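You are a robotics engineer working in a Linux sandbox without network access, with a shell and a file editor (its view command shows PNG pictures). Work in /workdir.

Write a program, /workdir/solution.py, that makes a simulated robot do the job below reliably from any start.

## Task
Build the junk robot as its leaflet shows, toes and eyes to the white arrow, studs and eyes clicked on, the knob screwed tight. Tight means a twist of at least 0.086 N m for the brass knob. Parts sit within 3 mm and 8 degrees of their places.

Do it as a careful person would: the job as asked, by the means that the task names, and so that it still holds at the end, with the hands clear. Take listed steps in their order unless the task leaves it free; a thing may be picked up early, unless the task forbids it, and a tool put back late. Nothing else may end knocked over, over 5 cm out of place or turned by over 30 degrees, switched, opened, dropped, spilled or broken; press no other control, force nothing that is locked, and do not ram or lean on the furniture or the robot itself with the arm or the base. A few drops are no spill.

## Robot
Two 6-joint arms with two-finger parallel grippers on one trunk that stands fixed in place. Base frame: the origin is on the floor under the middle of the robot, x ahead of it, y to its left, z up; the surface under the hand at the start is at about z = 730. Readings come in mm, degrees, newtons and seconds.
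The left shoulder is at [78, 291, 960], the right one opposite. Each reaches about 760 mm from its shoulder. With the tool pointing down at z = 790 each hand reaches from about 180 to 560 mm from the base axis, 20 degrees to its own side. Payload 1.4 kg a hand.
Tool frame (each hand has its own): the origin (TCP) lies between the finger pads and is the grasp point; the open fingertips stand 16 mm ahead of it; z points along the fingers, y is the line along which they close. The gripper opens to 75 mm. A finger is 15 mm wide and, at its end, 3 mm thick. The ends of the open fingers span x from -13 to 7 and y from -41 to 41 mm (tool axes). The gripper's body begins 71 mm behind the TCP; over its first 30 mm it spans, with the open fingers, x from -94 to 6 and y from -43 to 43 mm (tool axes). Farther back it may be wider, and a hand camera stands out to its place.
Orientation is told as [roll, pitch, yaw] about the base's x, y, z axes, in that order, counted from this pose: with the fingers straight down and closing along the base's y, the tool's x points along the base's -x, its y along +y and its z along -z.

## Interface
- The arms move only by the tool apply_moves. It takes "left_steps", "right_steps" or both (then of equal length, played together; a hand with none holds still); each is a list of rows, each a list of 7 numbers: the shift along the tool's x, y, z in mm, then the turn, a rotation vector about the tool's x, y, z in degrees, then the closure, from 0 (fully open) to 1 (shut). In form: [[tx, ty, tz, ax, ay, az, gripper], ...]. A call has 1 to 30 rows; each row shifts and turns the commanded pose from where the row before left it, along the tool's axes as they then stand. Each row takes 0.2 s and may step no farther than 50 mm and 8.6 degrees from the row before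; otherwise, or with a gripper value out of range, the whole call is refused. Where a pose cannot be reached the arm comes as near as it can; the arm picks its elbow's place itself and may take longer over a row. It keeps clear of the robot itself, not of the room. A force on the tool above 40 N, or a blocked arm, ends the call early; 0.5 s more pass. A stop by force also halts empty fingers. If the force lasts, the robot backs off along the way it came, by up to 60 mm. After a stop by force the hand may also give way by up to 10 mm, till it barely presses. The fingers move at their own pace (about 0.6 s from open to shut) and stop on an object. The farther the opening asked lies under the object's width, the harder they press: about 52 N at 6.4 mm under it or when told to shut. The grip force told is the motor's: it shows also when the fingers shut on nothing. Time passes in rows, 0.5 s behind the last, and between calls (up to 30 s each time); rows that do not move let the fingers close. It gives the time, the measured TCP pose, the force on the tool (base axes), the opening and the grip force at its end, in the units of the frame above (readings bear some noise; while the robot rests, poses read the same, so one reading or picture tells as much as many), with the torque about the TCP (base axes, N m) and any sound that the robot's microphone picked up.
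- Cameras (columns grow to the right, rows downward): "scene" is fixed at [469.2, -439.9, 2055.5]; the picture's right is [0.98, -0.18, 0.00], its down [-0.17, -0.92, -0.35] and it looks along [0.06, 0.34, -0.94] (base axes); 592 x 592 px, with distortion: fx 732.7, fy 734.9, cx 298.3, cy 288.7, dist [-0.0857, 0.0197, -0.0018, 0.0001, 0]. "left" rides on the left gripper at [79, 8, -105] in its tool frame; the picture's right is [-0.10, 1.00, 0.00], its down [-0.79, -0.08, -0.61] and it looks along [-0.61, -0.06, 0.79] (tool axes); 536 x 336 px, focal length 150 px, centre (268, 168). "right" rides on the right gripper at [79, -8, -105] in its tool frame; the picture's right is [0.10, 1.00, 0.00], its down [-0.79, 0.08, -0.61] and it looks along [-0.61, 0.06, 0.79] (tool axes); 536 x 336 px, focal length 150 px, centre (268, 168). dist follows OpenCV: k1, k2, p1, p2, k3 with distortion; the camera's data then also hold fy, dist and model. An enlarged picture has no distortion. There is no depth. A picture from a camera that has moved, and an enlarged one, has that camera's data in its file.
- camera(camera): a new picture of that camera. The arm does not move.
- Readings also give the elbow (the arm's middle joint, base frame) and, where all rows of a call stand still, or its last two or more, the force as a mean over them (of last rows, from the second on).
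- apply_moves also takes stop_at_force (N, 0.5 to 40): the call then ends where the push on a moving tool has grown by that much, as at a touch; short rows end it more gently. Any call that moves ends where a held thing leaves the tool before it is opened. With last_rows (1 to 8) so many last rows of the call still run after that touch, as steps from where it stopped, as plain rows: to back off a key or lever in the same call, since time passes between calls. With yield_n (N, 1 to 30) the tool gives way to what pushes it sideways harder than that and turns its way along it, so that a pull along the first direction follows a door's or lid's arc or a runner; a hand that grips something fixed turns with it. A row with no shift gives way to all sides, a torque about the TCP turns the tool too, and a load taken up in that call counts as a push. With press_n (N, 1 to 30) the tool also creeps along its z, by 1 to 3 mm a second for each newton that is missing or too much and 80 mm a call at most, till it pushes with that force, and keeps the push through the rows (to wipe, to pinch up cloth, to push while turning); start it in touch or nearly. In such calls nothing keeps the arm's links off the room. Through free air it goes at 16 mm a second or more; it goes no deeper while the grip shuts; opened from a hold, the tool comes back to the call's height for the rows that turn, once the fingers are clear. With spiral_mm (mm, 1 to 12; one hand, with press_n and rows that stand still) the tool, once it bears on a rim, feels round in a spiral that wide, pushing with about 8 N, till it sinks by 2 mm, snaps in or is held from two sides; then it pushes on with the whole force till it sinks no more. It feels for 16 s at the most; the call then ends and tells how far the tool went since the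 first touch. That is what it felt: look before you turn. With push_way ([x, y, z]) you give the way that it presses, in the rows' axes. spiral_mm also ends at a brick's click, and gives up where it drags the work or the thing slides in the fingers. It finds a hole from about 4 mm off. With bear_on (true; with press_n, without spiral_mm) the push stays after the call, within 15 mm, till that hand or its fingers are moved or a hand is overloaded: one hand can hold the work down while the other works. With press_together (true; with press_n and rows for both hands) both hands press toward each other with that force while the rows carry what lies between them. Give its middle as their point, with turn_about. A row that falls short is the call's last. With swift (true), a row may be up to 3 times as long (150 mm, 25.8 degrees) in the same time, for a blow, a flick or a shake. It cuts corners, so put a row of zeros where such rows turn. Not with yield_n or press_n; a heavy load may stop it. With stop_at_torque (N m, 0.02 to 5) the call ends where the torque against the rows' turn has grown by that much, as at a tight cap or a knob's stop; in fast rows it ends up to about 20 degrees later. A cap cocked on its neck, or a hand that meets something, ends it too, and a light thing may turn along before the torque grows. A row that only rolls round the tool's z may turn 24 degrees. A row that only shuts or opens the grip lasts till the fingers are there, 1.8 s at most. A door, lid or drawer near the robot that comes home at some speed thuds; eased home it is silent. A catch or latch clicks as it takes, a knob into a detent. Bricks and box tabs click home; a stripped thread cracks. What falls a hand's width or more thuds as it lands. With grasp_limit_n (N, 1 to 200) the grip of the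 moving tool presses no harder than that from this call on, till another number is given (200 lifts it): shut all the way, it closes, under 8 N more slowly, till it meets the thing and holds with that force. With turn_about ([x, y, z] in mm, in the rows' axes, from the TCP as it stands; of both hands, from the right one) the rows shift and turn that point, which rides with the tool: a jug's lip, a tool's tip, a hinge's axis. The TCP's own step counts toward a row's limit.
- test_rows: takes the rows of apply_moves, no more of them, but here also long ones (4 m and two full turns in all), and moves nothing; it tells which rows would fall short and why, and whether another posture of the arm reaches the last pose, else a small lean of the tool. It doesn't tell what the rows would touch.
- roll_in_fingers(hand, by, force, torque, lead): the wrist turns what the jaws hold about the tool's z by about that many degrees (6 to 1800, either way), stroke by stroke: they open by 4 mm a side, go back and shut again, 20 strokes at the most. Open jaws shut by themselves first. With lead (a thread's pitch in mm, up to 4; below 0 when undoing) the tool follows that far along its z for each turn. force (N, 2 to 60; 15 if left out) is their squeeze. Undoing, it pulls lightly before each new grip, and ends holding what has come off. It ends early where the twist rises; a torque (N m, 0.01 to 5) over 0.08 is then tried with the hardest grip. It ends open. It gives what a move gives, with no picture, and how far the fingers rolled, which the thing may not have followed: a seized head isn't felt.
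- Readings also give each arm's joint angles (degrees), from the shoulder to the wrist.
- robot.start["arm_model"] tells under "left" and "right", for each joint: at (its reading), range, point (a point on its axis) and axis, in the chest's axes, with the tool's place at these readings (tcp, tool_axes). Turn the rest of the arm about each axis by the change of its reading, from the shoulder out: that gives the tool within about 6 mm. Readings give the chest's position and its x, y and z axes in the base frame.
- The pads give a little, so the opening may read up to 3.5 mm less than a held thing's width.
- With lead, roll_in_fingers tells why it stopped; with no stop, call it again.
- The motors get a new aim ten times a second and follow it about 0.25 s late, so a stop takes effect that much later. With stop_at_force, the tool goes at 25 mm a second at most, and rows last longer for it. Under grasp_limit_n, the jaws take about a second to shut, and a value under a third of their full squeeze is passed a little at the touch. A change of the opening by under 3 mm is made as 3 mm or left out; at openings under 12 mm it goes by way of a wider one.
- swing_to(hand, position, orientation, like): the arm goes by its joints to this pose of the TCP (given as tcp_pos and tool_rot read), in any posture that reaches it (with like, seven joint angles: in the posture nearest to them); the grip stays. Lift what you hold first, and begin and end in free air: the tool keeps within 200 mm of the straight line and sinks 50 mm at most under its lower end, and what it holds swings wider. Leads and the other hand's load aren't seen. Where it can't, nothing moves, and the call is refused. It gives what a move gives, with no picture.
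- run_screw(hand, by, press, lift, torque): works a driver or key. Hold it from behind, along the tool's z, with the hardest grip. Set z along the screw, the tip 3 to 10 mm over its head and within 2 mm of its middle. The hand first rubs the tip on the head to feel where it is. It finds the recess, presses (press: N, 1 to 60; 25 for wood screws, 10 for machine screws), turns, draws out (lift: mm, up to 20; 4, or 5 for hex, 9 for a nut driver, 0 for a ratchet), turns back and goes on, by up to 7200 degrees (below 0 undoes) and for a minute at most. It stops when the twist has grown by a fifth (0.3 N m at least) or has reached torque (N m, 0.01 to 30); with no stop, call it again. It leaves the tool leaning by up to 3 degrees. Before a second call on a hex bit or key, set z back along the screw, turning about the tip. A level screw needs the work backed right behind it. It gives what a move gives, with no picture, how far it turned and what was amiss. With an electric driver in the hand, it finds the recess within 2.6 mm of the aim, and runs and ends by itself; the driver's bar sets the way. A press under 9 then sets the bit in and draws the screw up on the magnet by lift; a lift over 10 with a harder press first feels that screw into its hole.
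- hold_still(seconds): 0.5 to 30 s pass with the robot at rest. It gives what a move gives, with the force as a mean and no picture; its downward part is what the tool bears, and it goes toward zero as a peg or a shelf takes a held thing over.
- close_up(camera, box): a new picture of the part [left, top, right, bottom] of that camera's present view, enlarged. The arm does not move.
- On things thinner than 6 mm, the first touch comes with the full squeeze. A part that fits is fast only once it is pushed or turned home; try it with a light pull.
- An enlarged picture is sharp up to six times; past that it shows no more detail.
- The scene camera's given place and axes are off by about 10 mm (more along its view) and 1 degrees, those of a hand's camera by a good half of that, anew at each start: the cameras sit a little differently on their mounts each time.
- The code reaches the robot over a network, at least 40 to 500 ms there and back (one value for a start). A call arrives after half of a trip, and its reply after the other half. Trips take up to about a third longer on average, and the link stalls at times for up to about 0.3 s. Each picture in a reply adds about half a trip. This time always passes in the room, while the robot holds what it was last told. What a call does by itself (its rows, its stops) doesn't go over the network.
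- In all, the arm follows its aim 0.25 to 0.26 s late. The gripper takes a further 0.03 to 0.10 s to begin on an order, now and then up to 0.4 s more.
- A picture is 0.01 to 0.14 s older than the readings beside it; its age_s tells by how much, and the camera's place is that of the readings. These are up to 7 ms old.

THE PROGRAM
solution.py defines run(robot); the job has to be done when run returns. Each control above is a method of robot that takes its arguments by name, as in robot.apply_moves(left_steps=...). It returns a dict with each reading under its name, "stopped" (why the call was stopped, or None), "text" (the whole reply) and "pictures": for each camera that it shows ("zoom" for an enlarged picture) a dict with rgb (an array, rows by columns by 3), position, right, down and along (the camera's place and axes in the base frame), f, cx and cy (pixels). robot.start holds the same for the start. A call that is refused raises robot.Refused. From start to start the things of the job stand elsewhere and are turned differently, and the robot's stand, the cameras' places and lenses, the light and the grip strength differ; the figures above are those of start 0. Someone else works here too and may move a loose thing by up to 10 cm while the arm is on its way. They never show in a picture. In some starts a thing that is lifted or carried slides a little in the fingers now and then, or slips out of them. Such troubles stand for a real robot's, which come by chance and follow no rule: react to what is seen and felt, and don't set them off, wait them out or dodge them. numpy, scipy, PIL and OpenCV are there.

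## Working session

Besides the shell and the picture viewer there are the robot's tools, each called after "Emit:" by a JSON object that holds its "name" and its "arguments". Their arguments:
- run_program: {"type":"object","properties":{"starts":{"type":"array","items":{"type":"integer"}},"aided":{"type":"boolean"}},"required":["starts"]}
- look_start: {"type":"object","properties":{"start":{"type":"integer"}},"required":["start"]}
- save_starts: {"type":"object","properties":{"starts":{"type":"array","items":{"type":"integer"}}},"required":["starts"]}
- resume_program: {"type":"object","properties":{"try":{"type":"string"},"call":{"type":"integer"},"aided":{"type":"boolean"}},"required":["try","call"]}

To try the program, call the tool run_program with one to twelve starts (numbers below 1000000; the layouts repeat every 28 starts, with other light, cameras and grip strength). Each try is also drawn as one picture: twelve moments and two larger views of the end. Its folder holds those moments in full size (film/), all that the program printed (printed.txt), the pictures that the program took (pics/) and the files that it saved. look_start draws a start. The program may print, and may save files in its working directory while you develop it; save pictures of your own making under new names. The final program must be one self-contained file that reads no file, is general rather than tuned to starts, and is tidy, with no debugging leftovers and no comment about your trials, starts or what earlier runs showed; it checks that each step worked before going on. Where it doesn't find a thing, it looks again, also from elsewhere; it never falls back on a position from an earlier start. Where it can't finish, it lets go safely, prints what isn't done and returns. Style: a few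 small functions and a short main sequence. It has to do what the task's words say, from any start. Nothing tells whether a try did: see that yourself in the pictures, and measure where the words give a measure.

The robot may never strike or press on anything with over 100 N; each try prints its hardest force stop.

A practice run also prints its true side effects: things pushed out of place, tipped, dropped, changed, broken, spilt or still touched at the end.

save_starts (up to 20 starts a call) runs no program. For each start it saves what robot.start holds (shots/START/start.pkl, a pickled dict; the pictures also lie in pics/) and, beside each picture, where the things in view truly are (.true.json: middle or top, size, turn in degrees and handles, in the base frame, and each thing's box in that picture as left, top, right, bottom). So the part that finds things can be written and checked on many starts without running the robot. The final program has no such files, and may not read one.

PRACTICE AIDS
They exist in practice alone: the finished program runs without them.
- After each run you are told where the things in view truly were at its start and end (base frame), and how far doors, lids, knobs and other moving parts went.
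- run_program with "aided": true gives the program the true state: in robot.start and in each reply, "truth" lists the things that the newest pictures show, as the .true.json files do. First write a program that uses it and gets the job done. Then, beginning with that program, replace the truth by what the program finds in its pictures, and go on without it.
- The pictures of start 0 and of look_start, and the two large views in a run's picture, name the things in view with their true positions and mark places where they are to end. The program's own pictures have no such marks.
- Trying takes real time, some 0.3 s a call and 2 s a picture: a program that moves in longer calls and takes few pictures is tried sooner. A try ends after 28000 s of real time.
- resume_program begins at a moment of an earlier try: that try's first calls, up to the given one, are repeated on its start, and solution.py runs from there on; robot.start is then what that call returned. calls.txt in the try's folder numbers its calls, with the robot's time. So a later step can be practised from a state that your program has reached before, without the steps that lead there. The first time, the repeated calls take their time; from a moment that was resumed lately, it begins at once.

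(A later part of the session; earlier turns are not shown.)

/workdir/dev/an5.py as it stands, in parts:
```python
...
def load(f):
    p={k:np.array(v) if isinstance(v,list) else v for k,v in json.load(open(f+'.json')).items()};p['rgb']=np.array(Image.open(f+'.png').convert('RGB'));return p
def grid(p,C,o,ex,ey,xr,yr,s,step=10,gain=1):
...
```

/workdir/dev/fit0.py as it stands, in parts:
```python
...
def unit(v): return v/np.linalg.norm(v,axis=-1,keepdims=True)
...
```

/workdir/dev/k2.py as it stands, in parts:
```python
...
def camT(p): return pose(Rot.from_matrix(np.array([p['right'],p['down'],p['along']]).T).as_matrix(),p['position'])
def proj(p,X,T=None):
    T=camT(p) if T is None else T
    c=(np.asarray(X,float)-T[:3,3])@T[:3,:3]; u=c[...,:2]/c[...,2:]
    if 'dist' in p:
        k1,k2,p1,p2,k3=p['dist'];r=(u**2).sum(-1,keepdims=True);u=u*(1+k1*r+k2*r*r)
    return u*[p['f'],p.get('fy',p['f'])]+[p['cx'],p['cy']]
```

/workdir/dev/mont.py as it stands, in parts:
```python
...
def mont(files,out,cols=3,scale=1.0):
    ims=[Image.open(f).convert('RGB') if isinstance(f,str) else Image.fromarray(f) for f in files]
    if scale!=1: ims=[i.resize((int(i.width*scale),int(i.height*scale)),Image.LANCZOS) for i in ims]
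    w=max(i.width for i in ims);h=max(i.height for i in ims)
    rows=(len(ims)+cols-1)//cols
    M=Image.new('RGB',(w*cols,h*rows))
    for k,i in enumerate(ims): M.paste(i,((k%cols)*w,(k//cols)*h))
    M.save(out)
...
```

View /workdir/tmp/b.png

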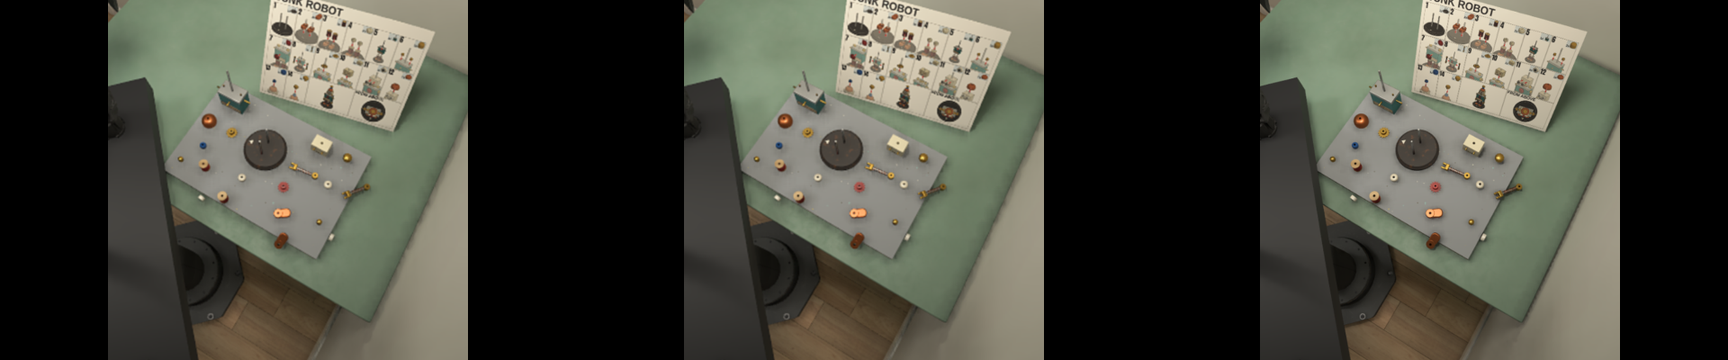

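```bash
cd /workdir/dev && cat > an6.py <<'EOF'
from an5 import *
ims=[];ims2=[]
for k in range(14):
    st=pickle.load(open(f'../shots/{k}/start.pkl','rb'))
    tr={t['name']:t for c in('scene','left','right') for t in json.load(open(f'../shots/{k}/pics/000_{c}.true.json'))['things']}
    R=Rz(np.radians(tr['spice tin']['yaw']));o=np.array(tr['spice tin']['centre'])-R@[112,111.5,30]
    print(k,o.round(),(R.T@([60,-300,0]-o))[:2].round(),end='; ')
    p=st['pictures']['scene']
    if k in (0,2,4,6,9,13): ims.append(grid(p,camT(p),o,R[:,0],-R[:,1],(-500,600),(-600,400),.55,100))
mont(ims,'../tmp/a.png',3)
EOF
python3 an6.py
```

```text
0 [502.   7. 730.] [ -95. -530.]; 1 [431.  77. 730.] [   5. -529.]; 2 [414.  90. 730.] [  35. -526.]; 3 [467. 113. 730.] [   5. -580.]; 4 [431. 148. 730.] [  55. -579.]; 5 [431.  77. 730.] [   5. -529.]; 6 [502. 148. 730.] [   5. -630.]; 7 [414.  93. 730.] [  28. -528.]; 8 [431.  77. 730.] [   5. -529.]; 9 [420.  93. 730.] [  14. -532.]; 10 [431.  77. 730.] [   5. -529.]; 11 [398. 110. 730.] [  41. -529.]; 12 [431.  77. 730.] [   5. -529.]; 13 [418. 157. 730.] [  80. -575.]; 
```

View /workdir/tmp/a.png

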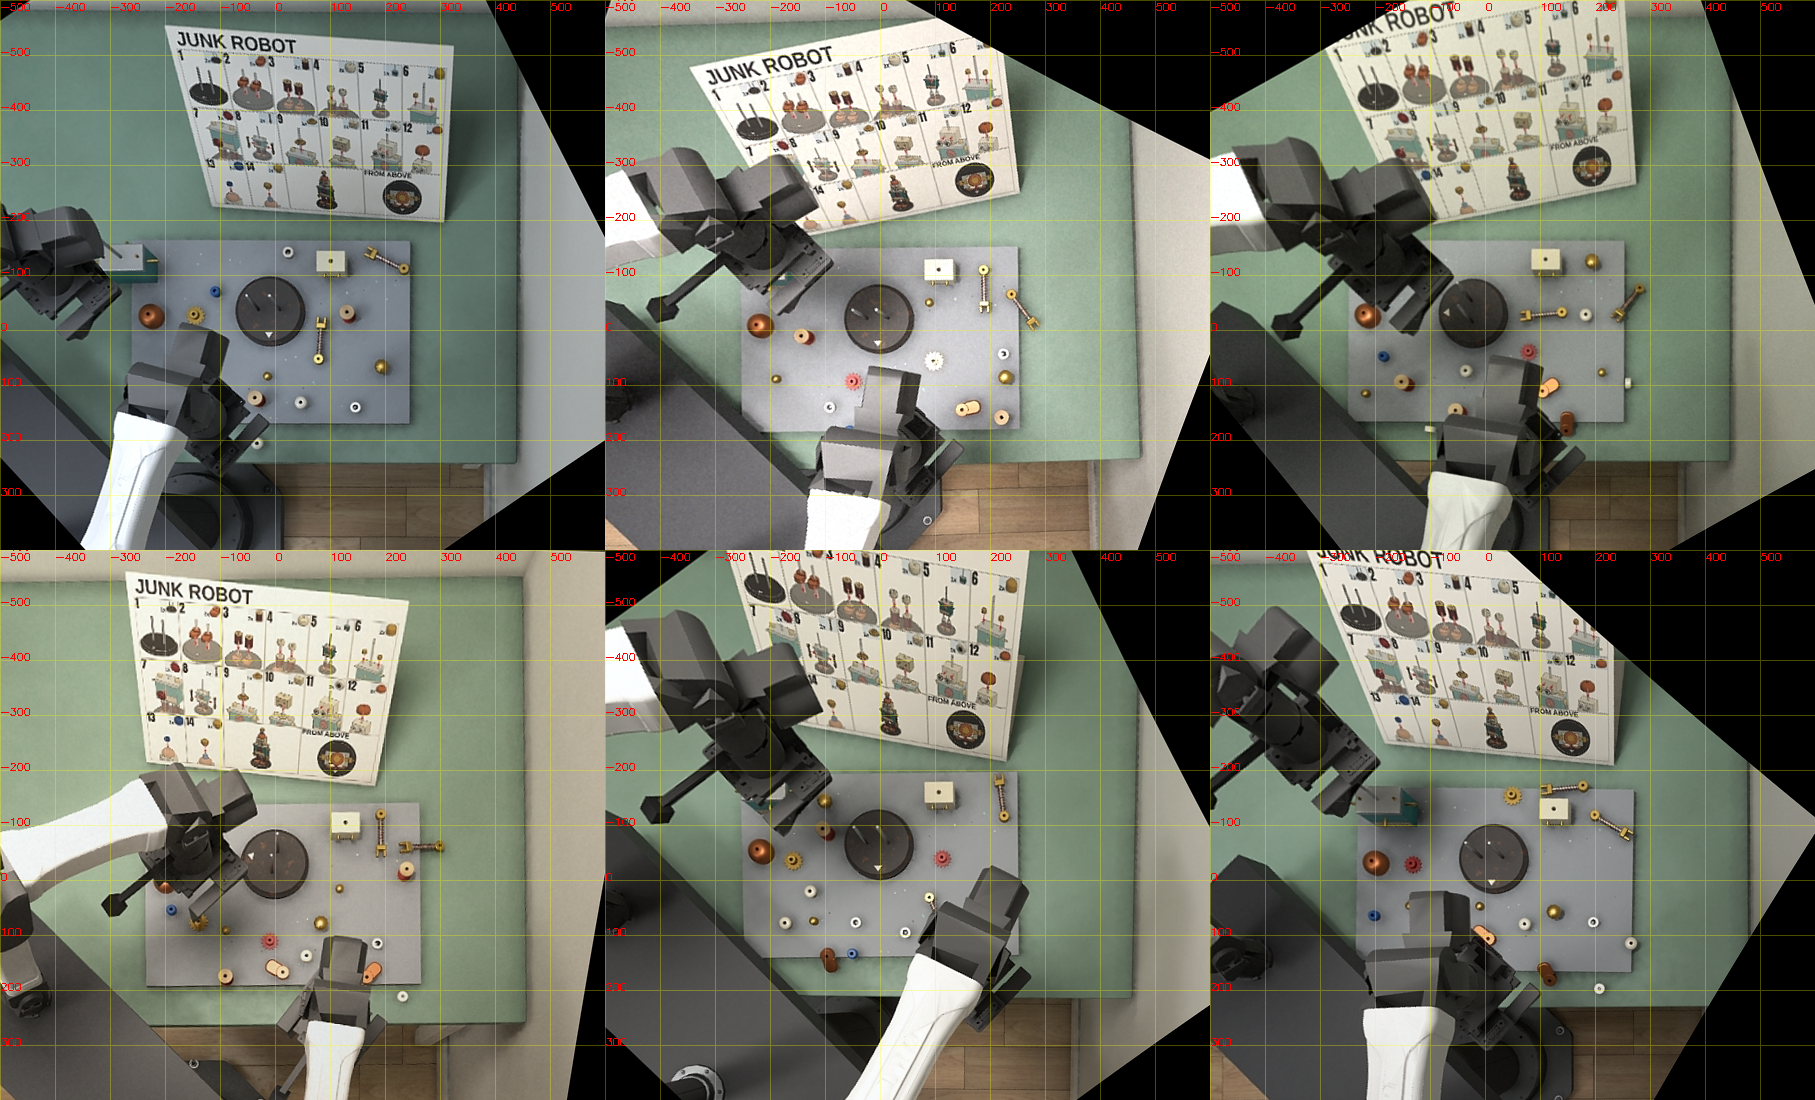

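```bash
cd /workdir/dev
cat > an7.py <<'EOF'
from an5 import *
D=pickle.load(open('../tmp/cal.pkl','rb'))
def upright(z,C,c,half,n=330):
    d=unit(c-C[:3,3]);ex=unit(np.cross(d,[0,0,1]));ey=np.cross(d,ex)
    return grid(z,C,c,ex,ey,(-half,half),(-half,half),n/2/half,10 if half<60 else 20,1.3)
ims=[];cand={'knob':[],'eye':[],'tin':[],'head':[]}
for k,kn,ey in ((0,(694,405),(623,517)),(4,(694,124),(260,574)),(9,(257,102),(346,426)),(12,(728,366),(420,353)),(1,(753,283),(778,405))):
    L=pickle.load(open(f'../runs/006_start{k}/log.pkl','rb'));tr={t['name']:t for t in L['start']['truth']}
    c=np.array(tr['spice tin']['centre'])-[589,77,18]+[440,70,0]
    sp={0:(393,255),4:(375,263),9:(405,215),12:(365,128),1:(412,240)}[k]
    w=lambda u:np.array(tr['iron stand']['centre'])-[0,0,41]+Rz(-np.pi/4)@[(u[0]-sp[0])/1.5,(sp[1]-u[1])/1.5,0]
    for name,p,half in (('knob',w(kn),20),('eye',w(ey),20),('tin',np.array(tr['tea tin']['centre']),100),('head',np.array(tr['spice tin']['centre']),40)):
        for (s,a,r,z),res in zip(L['hand'],D[k]):
            C=res[4];u=proj(z,p+[[0,0,half*.6],[0,0,-half*.6]],C);d=p-C[:3,3]
            if res[5][0]>.5 and (u>15).all() and (u<[520,320]).all(): cand[name].append((-(d@C[:3,2])/np.hypot(*unit(d)[:2])**3*(d@C[:3,2]>0)-1e9*(d@C[:3,2]<0),k,z,C,p,half))
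for name,c in cand.items():
    for sc,k,z,C,p,half in sorted(c,key=lambda x:-x[0])[:5]:
        ims.append(upright(z,C,p,half,370));print(name,k,round(np.degrees(np.arcsin(unit(C[:3,3]-p)[2]))),end='; ')
mont(ims,'../tmp/a.png',5)
EOF
python3 an7.py
```

```text
knob 4 27; knob 4 38; knob 4 32; knob 0 25; knob 0 31; eye 4 38; eye 0 36; eye 4 46; eye 0 27; eye 0 31; head 4 26; head 12 33; head 1 33; head 0 28; head 0 33; 
```

View /workdir/tmp/a.png

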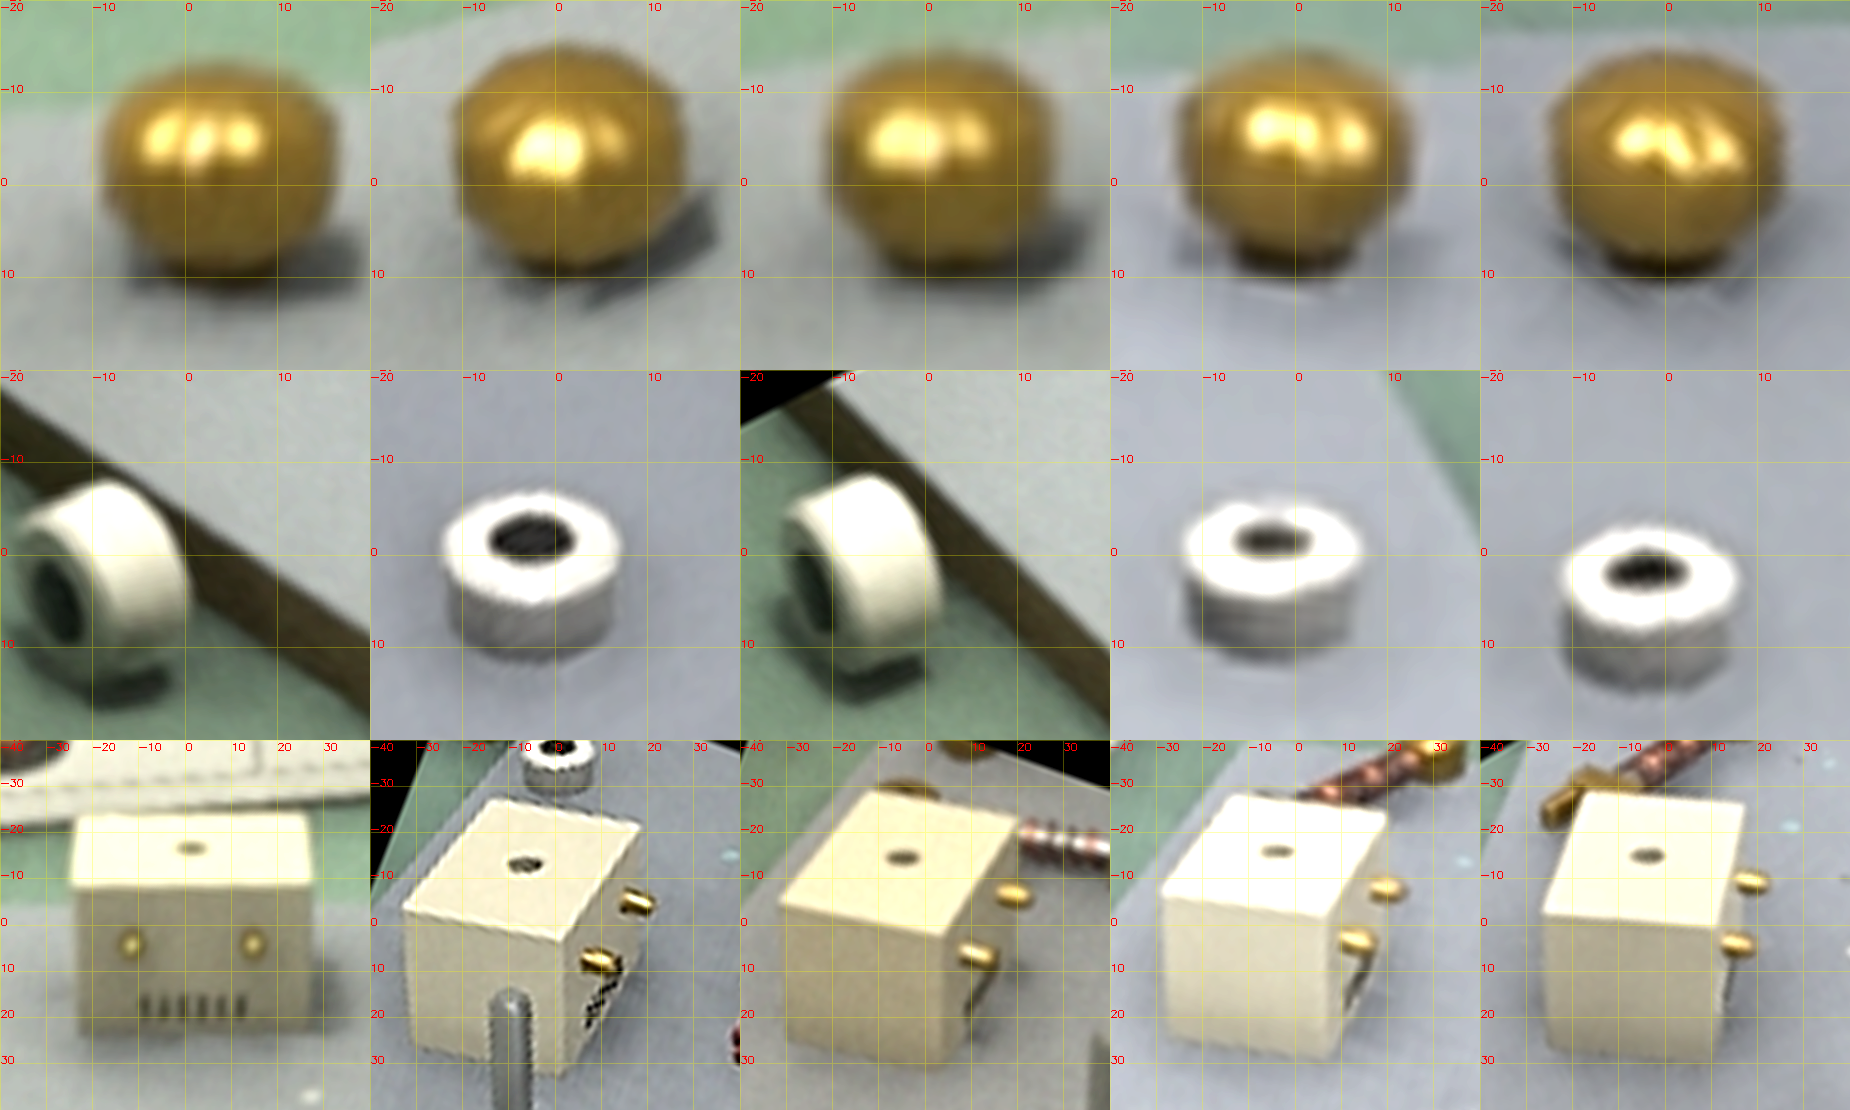

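```bash
cd /workdir; ls -la . dev runs tmp; cat dev/kin.py dev/k2.py
```

```text
.:
total 40
drwxr-xr-x  8 agent agent 4096 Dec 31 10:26 .
drwxr-xr-x 22 root  root  4096 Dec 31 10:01 ..
drwxr-xr-x  3 agent agent 4096 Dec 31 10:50 dev
drwxr-xr-x  2 agent agent 4096 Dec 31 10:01 pics
drwxr-xr-x 20 agent agent 4096 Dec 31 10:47 runs
drwxr-xr-x 16 agent agent 4096 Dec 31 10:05 shots
-rw-r--r--  1 agent agent 3516 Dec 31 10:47 solution.py
drwxr-xr-x  3 agent agent 4096 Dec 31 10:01 start0
drwxr-xr-x  2 agent agent 4096 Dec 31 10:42 tmp

dev:
total 72
drwxr-xr-x 3 agent agent 4096 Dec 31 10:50 .
drwxr-xr-x 8 agent agent 4096 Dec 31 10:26 ..
drwxr-xr-x 2 agent agent 4096 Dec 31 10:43 __pycache__
-rw-r--r-- 1 agent agent 1110 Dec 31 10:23 an1.py
-rw-r--r-- 1 agent agent  923 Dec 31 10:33 an2.py
-rw-r--r-- 1 agent agent 1854 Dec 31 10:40 an3.py
-rw-r--r-- 1 agent agent 2653 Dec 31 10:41 an4.py
-rw-r--r-- 1 agent agent 1534 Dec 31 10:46 an5.py
-rw-r--r-- 1 agent agent  565 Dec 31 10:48 an6.py
-rw-r--r-- 1 agent agent 1490 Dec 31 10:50 an7.py
-rw-r--r-- 1 agent agent 6196 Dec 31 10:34 fit0.py
-rw-r--r-- 1 agent agent 1635 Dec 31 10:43 k2.py
-rw-r--r-- 1 agent agent 2294 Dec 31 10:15 kin.py
-rw-r--r-- 1 agent agent  375 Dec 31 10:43 lint.py
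-rw-r--r-- 1 agent agent  583 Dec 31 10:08 mont.py
-rw-r--r-- 1 agent agent 1004 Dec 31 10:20 plot.py
-rw-r--r-- 1 agent agent  803 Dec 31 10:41 rough.py

runs:
total 80
drwxr-xr-x 20 agent agent 4096 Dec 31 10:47 .
drwxr-xr-x  8 agent agent 4096 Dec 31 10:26 ..
drwxr-xr-x  4 agent agent 4096 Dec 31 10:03 001_start0
drwxr-xr-x  4 agent agent 4096 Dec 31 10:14 003_start0
drwxr-xr-x  4 agent agent 4096 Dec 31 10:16 004_start0
drwxr-xr-x  4 agent agent 4096 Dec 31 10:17 004_start1
drwxr-xr-x  4 agent agent 4096 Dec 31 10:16 004_start2
drwxr-xr-x  4 agent agent 4096 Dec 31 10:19 005_start0
drwxr-xr-x  4 agent agent 4096 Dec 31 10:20 005_start1
drwxr-xr-x  4 agent agent 4096 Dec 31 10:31 006_start0
drwxr-xr-x  4 agent agent 4096 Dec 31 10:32 006_start1
drwxr-xr-x  4 agent agent 4096 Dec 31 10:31 006_start12
drwxr-xr-x  4 agent agent 4096 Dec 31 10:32 006_start4
drwxr-xr-x  4 agent agent 4096 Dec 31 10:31 006_start7
drwxr-xr-x  4 agent agent 4096 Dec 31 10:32 006_start9
drwxr-xr-x  4 agent agent 4096 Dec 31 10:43 007_start4
drwxr-xr-x  4 agent agent 4096 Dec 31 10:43 007_start9
drwxr-xr-x  4 agent agent 4096 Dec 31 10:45 008_start4
drwxr-xr-x  4 agent agent 4096 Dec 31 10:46 008_start9
drwxr-xr-x  4 agent agent 4096 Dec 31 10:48 009_start4

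tmp:
total 2076
drwxr-xr-x 2 agent agent    4096 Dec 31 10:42 .
drwxr-xr-x 8 agent agent    4096 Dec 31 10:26 ..
-rw-r--r-- 1 agent agent 1448208 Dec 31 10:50 a.png
-rw-r--r-- 1 agent agent  364597 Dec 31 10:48 b.png
-rw-r--r-- 1 agent agent  290977 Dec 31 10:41 cal.pkl
-rw-r--r-- 1 agent agent    3085 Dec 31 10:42 rough.pkl
import numpy as np
from scipy.spatial.transform import Rotation as Rot
DOWN=np.diag([-1.,1,-1])
def rotv(v):
    a=np.linalg.norm(v)
    if a<1e-12: return np.eye(3)
    x,y,z=np.asarray(v)/a
    K=np.array([[0,-z,y],[z,0,-x],[-y,x,0]])
    return np.eye(3)+np.sin(a)*K+(1-np.cos(a))*K@K
def logr(R): return Rot.from_matrix(R).as_rotvec()
def pose(R=np.eye(3),p=(0,0,0)):
    T=np.eye(4);T[:3,:3]=R;T[:3,3]=p;return T
def inv(T): return pose(T[:3,:3].T,-T[:3,:3].T@T[:3,3])
def rpy2R(r): return Rot.from_euler('xyz',r,degrees=True).as_matrix()@DOWN
def R2rpy(R): return Rot.from_matrix(R@DOWN).as_euler('xyz',degrees=True)
def readT(r,s): return pose(rpy2R(r[s+'_tool_rot']),r[s+'_tcp_pos'])
IDX=[0,1,3,4,5,6]
class Kin:
    def __init__(s,start,side):
        m=start['arm_model'][side]
        s.q0=np.radians(m['at'])[IDX]
        s.lim=np.radians(m['range'])[IDX]
        s.pt=np.array(m['point'])[IDX]+[0,0,960]
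        s.ax=np.array(m['axis'])[IDX]; s.ax/=np.linalg.norm(s.ax,axis=1)[:,None]
        s.T0=pose(Rot.from_matrix(np.array(m['tool_axes']).T).as_matrix(),np.array(m['tcp'])+[0,0,960])
    def chain(s,q):
        T=np.eye(4);P=[];A=[]
        for j in range(6):
            P.append(T[:3,:3]@s.pt[j]+T[:3,3]);A.append(T[:3,:3]@s.ax[j])
            R=rotv(s.ax[j]*(q[j]-s.q0[j]))
            T=T@pose(R,s.pt[j]-R@s.pt[j])
        return T@s.T0,np.array(P),np.array(A)
    def fk(s,q): return s.chain(q)[0]
    def jac(s,q):
        T,P,A=s.chain(q)
        return T,np.vstack([np.cross(A,T[:3,3]-P).T,A.T])
    def ik(s,G,q):
        q=np.array(q,float)
        for i in range(60):
            T,J=s.jac(q)
            e=np.r_[G[:3,3]-T[:3,3],logr(G[:3,:3]@T[:3,:3].T)]
            d=np.linalg.solve(J,e); d*=min(1,0.3/max(1e-9,abs(d).max()))
            q+=d
            if abs(d).max()<1e-7: break
        return q
    def readq(s,r,side):
        q=np.radians(r[side+'_joint angles'])[IDX]
        G=readT(r,side);T,J=s.jac(q)
        e=np.r_[G[:3,3]-T[:3,3],logr(G[:3,:3]@T[:3,:3].T)]
        W=np.r_[[1/.08]*3,[1/np.radians(.04)]*3]
        A=np.vstack([J*W[:,None],np.eye(6)/np.radians(.035)])
        return q+np.linalg.lstsq(A,np.r_[e*W,np.zeros(6)],rcond=None)[0]
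def row(A,B,g):
    D=inv(A)@B
    return [*map(float,D[:3,3]),*map(float,np.degrees(logr(D[:3,:3]))),g]
import numpy as np, cv2
from kin import DOWN,rotv,logr,pose,inv,rpy2R,R2rpy,readT,row,Rot
SIGN={'left':1,'right':-1}
def Rz(a): return rotv([0,0,a])
def Ry(a): return rotv([0,a,0])
def Rx(a): return rotv([a,0,0])
def frames(side,a):
    T=pose(Rz(a[0]),[60,300*SIGN[side],960]);F=[T]
    for R,p in ((Ry(a[1]),[20,0,0]),(Ry(a[2]),[0,0,264]),(Ry(a[3]),[245,0,60]),(Rz(a[4]),[74,0,0]),(Rx(a[5]),[0,0,0]),(Ry(np.pi/2),[166.35,0,-44.05])):
        T=T@pose(R,p);F.append(T)
    return F
def fk(side,a): return frames(side,a)[-1]
def ik(side,T):
    x,y,z,p=T[:3].T
    w=p-166.35*z-44.05*x-[60,300*SIGN[side],960]
    a1=np.arctan2(w[1],w[0]);B=Rz(-a1);w=B@w;z=B@z;y=B@y
    pit=np.arctan2(-z[2],z[0]);a5=np.arcsin(z[1])
    yy=Rz(-a5)@Ry(-pit)@y;a6=np.arctan2(yy[2],yy[1])
    r,h=w[0]-20-74*np.cos(pit),w[2]+74*np.sin(pit)
    L=np.hypot(245,60);d=np.hypot(r,h)
    c=(264**2+d*d-L*L)/(2*264*d)
    if abs(c)>1: return None
    a2=np.pi/2-np.arctan2(h,r)-np.arccos(c)
    a3=np.pi/2-np.arccos((264**2+L*L-d*d)/(2*264*L))+np.arctan2(60,245)
    return np.array([a1,a2,a3,pit-a2-a3,a5,a6])
LO=np.radians([-140,-85,-58,-84,-84,-114]);HI=np.radians([140,115,82,84,84,114])
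def ok(a): return a is not None and (a>LO).all() and (a<HI).all()
def camT(p): return pose(Rot.from_matrix(np.array([p['right'],p['down'],p['along']]).T).as_matrix(),p['position'])
def proj(p,X,T=None):
    T=camT(p) if T is None else T
    c=(np.asarray(X,float)-T[:3,3])@T[:3,:3]; u=c[...,:2]/c[...,2:]
    if 'dist' in p:
        k1,k2,p1,p2,k3=p['dist'];r=(u**2).sum(-1,keepdims=True);u=u*(1+k1*r+k2*r*r)
    return u*[p['f'],p.get('fy',p['f'])]+[p['cx'],p['cy']]
```

```bash
cd /workdir; cat dev/fit0.py; cat solution.py
```

```text
from k2 import *
from scipy.spatial import ConvexHull
def unit(v): return v/np.linalg.norm(v,axis=-1,keepdims=True)
def ap(T,X): return np.asarray(X)@T[:3,:3].T+T[:3,3]
def lathe(profile,at=(0,0,0),R=np.eye(3),n=None):
    n=n or 4*int(2.5*np.sqrt(max(r for r,z in profile))+1)
    t=np.arange(n)*2*np.pi/n
    return np.vstack([np.c_[r*np.cos(t),r*np.sin(t),np.full(n,z)] for r,z in profile])@R.T+at
def box(x,y,z): return np.array([[a,b,c] for a in x for b in y for c in z],float)
class Shape:
    def __init__(s,pieces,step=1.):
        s.pieces=[];S=[]
        for k,(col,V) in enumerate(pieces):
            h=ConvexHull(V);E=h.equations;V=h.points
            c=(V.max(0)+V.min(0))/2
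            s.pieces.append((np.unique(E.round(6),axis=0),c,np.linalg.norm(V-c,axis=1).max()))
            for i in range(3):
                f=np.arange(len(E));g=h.neighbors[:,i];m=(f<g)&((E[f,:3]*E[g,:3]).sum(1)<1-1e-6)
                a,b=V[h.simplices[m,(i+1)%3]],V[h.simplices[m,(i+2)%3]]
                n=np.ceil(np.linalg.norm(b-a,axis=1)/step).astype(int);e=np.repeat(np.arange(len(n)),n)
                t=(np.arange(n.sum())-np.repeat(np.cumsum(n)-n,n)+.5)/n[e]
                S.append(np.c_[a[e]+(b-a)[e]*t[:,None],unit(b-a)[e],E[f[m]][e,:3],E[g[m]][e,:3],np.full(len(e),k)])
        S=np.vstack(S)
        for P,c,r in s.pieces: S=S[(S[:,:3]@P[:,:3].T+P[:,3]).max(1)>-.02]
        s.S=S[np.random.default_rng(0).permutation(len(S))];s.step=step
    def hides(s,eye,X):
        D=X-eye;L=np.linalg.norm(D,axis=1);D=D/L[:,None];hid=np.zeros(len(X),bool)
        for P,c,r in s.pieces:
            t=D@(c-eye);i=np.flatnonzero(((c-eye)@(c-eye)-t*t<r*r)&(t-r<L)&~hid)
            if not len(i): continue
            den=D[i]@P[:,:3].T;num=-(P[:,:3]@eye+P[:,3]+.05);t=num/np.where(den==0,1e-12,den)
            t0=np.where(den<0,t,-1e9).max(1);t1=np.where(den>=0,t,1e9).min(1)
            hid[i]=(t0<t1)&(t0<L[i])&(t1>0)
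        return hid
class Body:
    def __init__(s,shape,T,name=''): s.shape=shape;s.T=T;s.name=name
class View:
    def __init__(s,p,cam):
        s.rgb=p['rgb'];s.f=p['f'];s.c=np.array([p['cx'],p['cy']])-.5;s.cam=cam
        l=np.log(s.rgb.astype(np.float32)+25);m=l.mean(2,keepdims=True)
        s.im=cv2.GaussianBlur((l-m)*2+m*.6,(0,0),.7);s.size=np.array(s.rgb.shape[1::-1])
    def px(s,X):
        c=ap(inv(s.cam.T),X);return c[...,:2]/np.maximum(c[...,2:],1)*s.f+s.c
def outline(v,b,occ,cap=400):
    eye=ap(inv(b.T),v.cam.T[:3,3]);S=b.shape.S;D=unit(eye-S[:,:3])
    f,g=(D*S[:,6:9]).sum(1),(D*S[:,9:12]).sum(1)
    S=S[(f*g<0)|((f>.15)&(g>.15)&((S[:,6:9]*S[:,9:12]).sum(1)<.75))]
    X=ap(b.T,S[:,:3]);u=v.px(X);m=((u>3)&(u<v.size-4)).all(1)
    S,X,u=S[m],X[m],u[m]
    i=np.sort(np.unique((u//2)@[1,1000],return_index=True)[1])[:cap*2]
    S,X,u=S[i],X[i],u[i];m=np.ones(len(X),bool)
    for o in occ:
        I=inv(o.T);m[m]=~o.shape.hides(ap(I,v.cam.T[:3,3]),ap(I,X[m]))
    S,X,u=S[m][:cap],X[m][:cap],u[m][:cap]
    n=unit(v.px(X+S[:,3:6]@b.T[:3,:3].T*.01)-u)[:,::-1]*[1,-1]
    n*=np.sign(((v.px(X+(S[:,6:9]+S[:,9:12])@b.T[:3,:3].T*.01)-u)*n).sum(1))[:,None]
    return X,u,n,S
def profiles(v,u,n,R):
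    s=np.arange(-R-1,R+2);P=(u[:,None]+n[:,None]*s[:,None]).astype(np.float32);t=(n[:,None,::-1]*[1,-1]).astype(np.float32)
    a,b=(cv2.remap(v.im,P+k*t,None,cv2.INTER_LINEAR,borderMode=cv2.BORDER_REPLICATE) for k in(-1,1))
    I=(a+b)/2
    return np.maximum(np.linalg.norm(I[:,2:]-I[:,:-2],axis=2)-np.linalg.norm((a-b)[:,1:-1],axis=2),0)
def twist(T,c,x):
    R=rotv(x[3:]);return pose(R,c+x[:3]-R@c)@T
def fit(views,bodies,free,occ=None,reach=(12,5,3),search=True):
    """free: list of (obj, centre, sigma6 or cov)"""
    occ=bodies if occ is None else occ
    from scipy.linalg import block_diag
    C=block_diag(*[np.diag(np.square(s)) if np.ndim(s)==1 else s for o,c,s in free]);P=np.linalg.inv(C);x=np.zeros(len(C));T0=[o.T.copy() for o,c,s in free]
    rng=np.random.default_rng(0)
    for it,R in enumerate(reach):
        Js=[];Gs=[];B=[]
        for v in views:
            for b in bodies:
                X,u,n,S=outline(v,b,occ)
                if not len(X): continue
                c=ap(inv(v.cam.T),X);g=np.c_[n,-(n*c[:,:2]).sum(1)/c[:,2]]*(v.f/c[:,2:])@v.cam.T[:3,:3].T
                Js.append(np.hstack([np.c_[g,np.cross(X-cc,g)]*((o is b)-(o is v.cam)) for o,cc,s in free]));Gs.append(profiles(v,u,n,R))
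        if not Js: return 0,P*0,0
        J=np.vstack(Js);G=np.vstack(Gs);Gn=G/(G+.08);N=np.arange(len(J))
        d=np.zeros(len(x))
        if search and it==0:
            sub=rng.permutation(len(J))[:300];Z=rng.multivariate_normal(d,C,1500)
            for sg in (R/3,R/5,R/8,R/12,R/20):
                Gb=np.pad(cv2.GaussianBlur(Gn[sub],(0,1),max(sg,.7)),((0,0),(1,1)))
                sc=Gb[np.arange(len(sub)),np.clip(np.rint(Z@J[sub].T).astype(int)+R+1,0,2*R+2)].sum(1)
                E=Z[np.argsort(-sc)[:60]];d=E[0]
                Z=E[rng.integers(0,60,1500)]+rng.multivariate_normal(d*0,np.cov(E.T)*.3,1500)
        a,b,c=G[:,:-2],G[:,1:-1],G[:,2:];i,k=np.nonzero((b>=a)&(b>c)&(b>.02))
        pos=k+1-R+(a-c)[i,k]/(2*(a-2*b+c)[i,k]);st=Gn[i,k+1]**2
        for sg in np.geomspace(max(R/4,1),max(R/10,.7),8):
            e=pos-(J@d)[i];w=st*np.exp(-.5*(e/sg)**2);W=np.bincount(i,w,len(J));t=np.bincount(i,w*pos,len(J))/(W+1e-12);W=W/(W+.15)
            H=(J.T*W)@J/(sg*1.5)**2
            d=np.linalg.solve(H+P,(J.T*W)@t/(sg*1.5)**2-P@x)
        x+=d
        for k,(o,cc,s) in enumerate(free): o.T=twist(T0[k],cc,x[6*k:6*k+6])
    return W.mean(),H,np.sqrt((W*(t-J@d)**2).sum()/W.sum())
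def draw(v,bodies,occ=None,z=1,crop=None):
    im=cv2.resize(v.rgb,None,fx=z,fy=z,interpolation=cv2.INTER_CUBIC);U=[]
    for b in bodies:
        u=outline(v,b,occ or bodies,cap=600)[1];U.append(u)
        for p in np.rint((u+.5)*z-.5).astype(int): im[p[1],p[0]]=(0,255,0) if z>1 else (255,0,255)
    if crop:
        U=np.vstack(U);c=((U.max(0)+U.min(0))/2*z)
        im=cv2.getRectSubPix(im,(crop,crop),tuple(np.floor(c)+.5))
    return im
BOARD=Shape([('grey',box((-250,250),(-165,165),(-12,0)))],4)
STAND=Shape([('iron',lathe([(62,0),(62,8),(56,12)]))]+[('steel',lathe([(3,11),(3,96),(1.9,98)],(x,0,0))) for x in(-20,20)])
import sys,pickle; sys.path.insert(0,'/workdir/dev')
from k2 import *
def unit(v): return v/np.linalg.norm(v)
def run(robot):
    S=('left','right'); st=robot.start; cal=pickle.load(open('/workdir/tmp/rough.pkl','rb'))
    tr=st['truth']; k={437:4,444:9}[int(tr[0]['centre'][0])]
    A={'left':np.radians([75,-10,15,70,0,0]),'right':np.radians([-75,-10,15,70,0,0])}; P=dict(A)
    G={s:0 for s in S}
    for s in S:
        A[s]=ik(s,readT(st,s)); T=fk(s,A[s]); robot.swing_to(hand=s,position=T[:3,3].tolist(),orientation=R2rpy(T[:3,:3]).tolist())
    def go(goal):
        n=1
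        while True:
            rows={s+'_steps':[row(fk(s,A[s]+(goal[s]-A[s])*i/n),fk(s,A[s]+(goal[s]-A[s])*(i+1)/n),G[s]) for i in range(n)] for s in goal}
            R=np.vstack(list(rows.values()))
            if np.linalg.norm(R[:,:3],axis=1).max()<40 and np.linalg.norm(R[:,3:6],axis=1).max()<8: break
            n+=1
        for i in range(0,n,30): r=robot.apply_moves(**{k:v[i:i+30] for k,v in rows.items()})
        if r['stopped']: print(r['stopped'])
        A.update(goal); return robot.hold_still(seconds=.5)
    go(P)
    out={'start':st,'grip':[],'parts':[]}
    sc=st['pictures']['scene']
    s='left';off,M=cal[k,s]
    p=np.array([540,0,1000.]);d=unit(p-sc['position']);z=unit(np.cross(np.cross(d,[1,-.6,0]),d))
    for x,g in ():
        T=pose(np.array([x,np.cross(z,x),z]).T,p);G[s]=g;a=ik(s,T)-off
        if not ok(a): print('no',np.degrees(a));continue
        r=go({s:a});pics=[]
        for q,w in (([0,0,-25],50),([0,0,-130],130)):
            u=proj(sc,(T@[*q,1])[:3]);pics.append(robot.close_up(camera='scene',box=[*map(int,np.clip(u-w,0,592)),*map(int,np.clip(u+w,0,592))])['pictures']['zoom'])
        pics.append(robot.close_up(camera=s,box=[268-80,130,268+80,230])['pictures']['zoom'])
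        out['grip'].append((r,pics))
    G[s]=0
    c=np.array([t['centre'] for t in tr if t['name']=='spice tin'][0])-[589,77,12]+[440,70,0]
    extra={4:[(694,122),(791,450),(260,574)],9:[(257,100),(346,424)]}[k]
    things=[(t['name'],np.array(t['centre']),t['size']) for t in {str(t['centre']):t for t in tr}.values()]+[('x',c+Rz(-np.pi/4)@[u/1.5-280,200-v/1.5,0],[25,25,20]) for u,v in extra]
    for s in S:
        off,M=cal[k,s];done=set()
        for name,c,size in things:
            if name not in ('x','spice tin','bell dome','tea tin','iron stand'): continue
            big=size[2]>60;n=0;rad=np.arctan2(c[1]-300*SIGN[s],c[0]-60)
            for daz in (-.6,.6,0,-.3,.3,1,-1,1.3,-1.3):
                az=rad+daz;R=Rz(az)@Ry(-np.radians(35 if big else 50))@DOWN
                cp=c-Rz(az)@[165 if big else 110,0,0];cp[2]=865 if big else 800
                T=pose(R,cp-R@M[:3,3]);H=T.copy();H[2,3]=975
                a,h=ik(s,T),ik(s,H)
                if not(ok(a) and ok(h) and ok(a-off) and ok(h-off)) or cp[0]<190: continue
                if any(np.linalg.norm((q-c2)[:2])<(95 if s2[2]>60 else 42 if s2[2]>25 else 0) for n2,c2,s2 in things for q in ([cp] if s2[2]<60 else [cp,T[:3,3],(cp+T[:3,3])/2,2*cp-T[:3,3]])): continue
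                go({s:h});r=go({s:a-off});C=fk(s,ik(s,readT(r,s))+off)@M
                u=proj(st['pictures'][s],c,C);w=np.array([45,28])*(2.6 if big else 2)
                out['parts'].append((name,s,r,C,robot.close_up(camera=s,box=[*map(int,np.clip(u-w,0,[536,336])),*map(int,np.clip(u+w,0,[536,336]))])['pictures']['zoom']))
                go({s:h});done.add(name);n+=1
                if n==2: break
        go({s:P[s]})
    pickle.dump(out,open('log.pkl','wb'))
```

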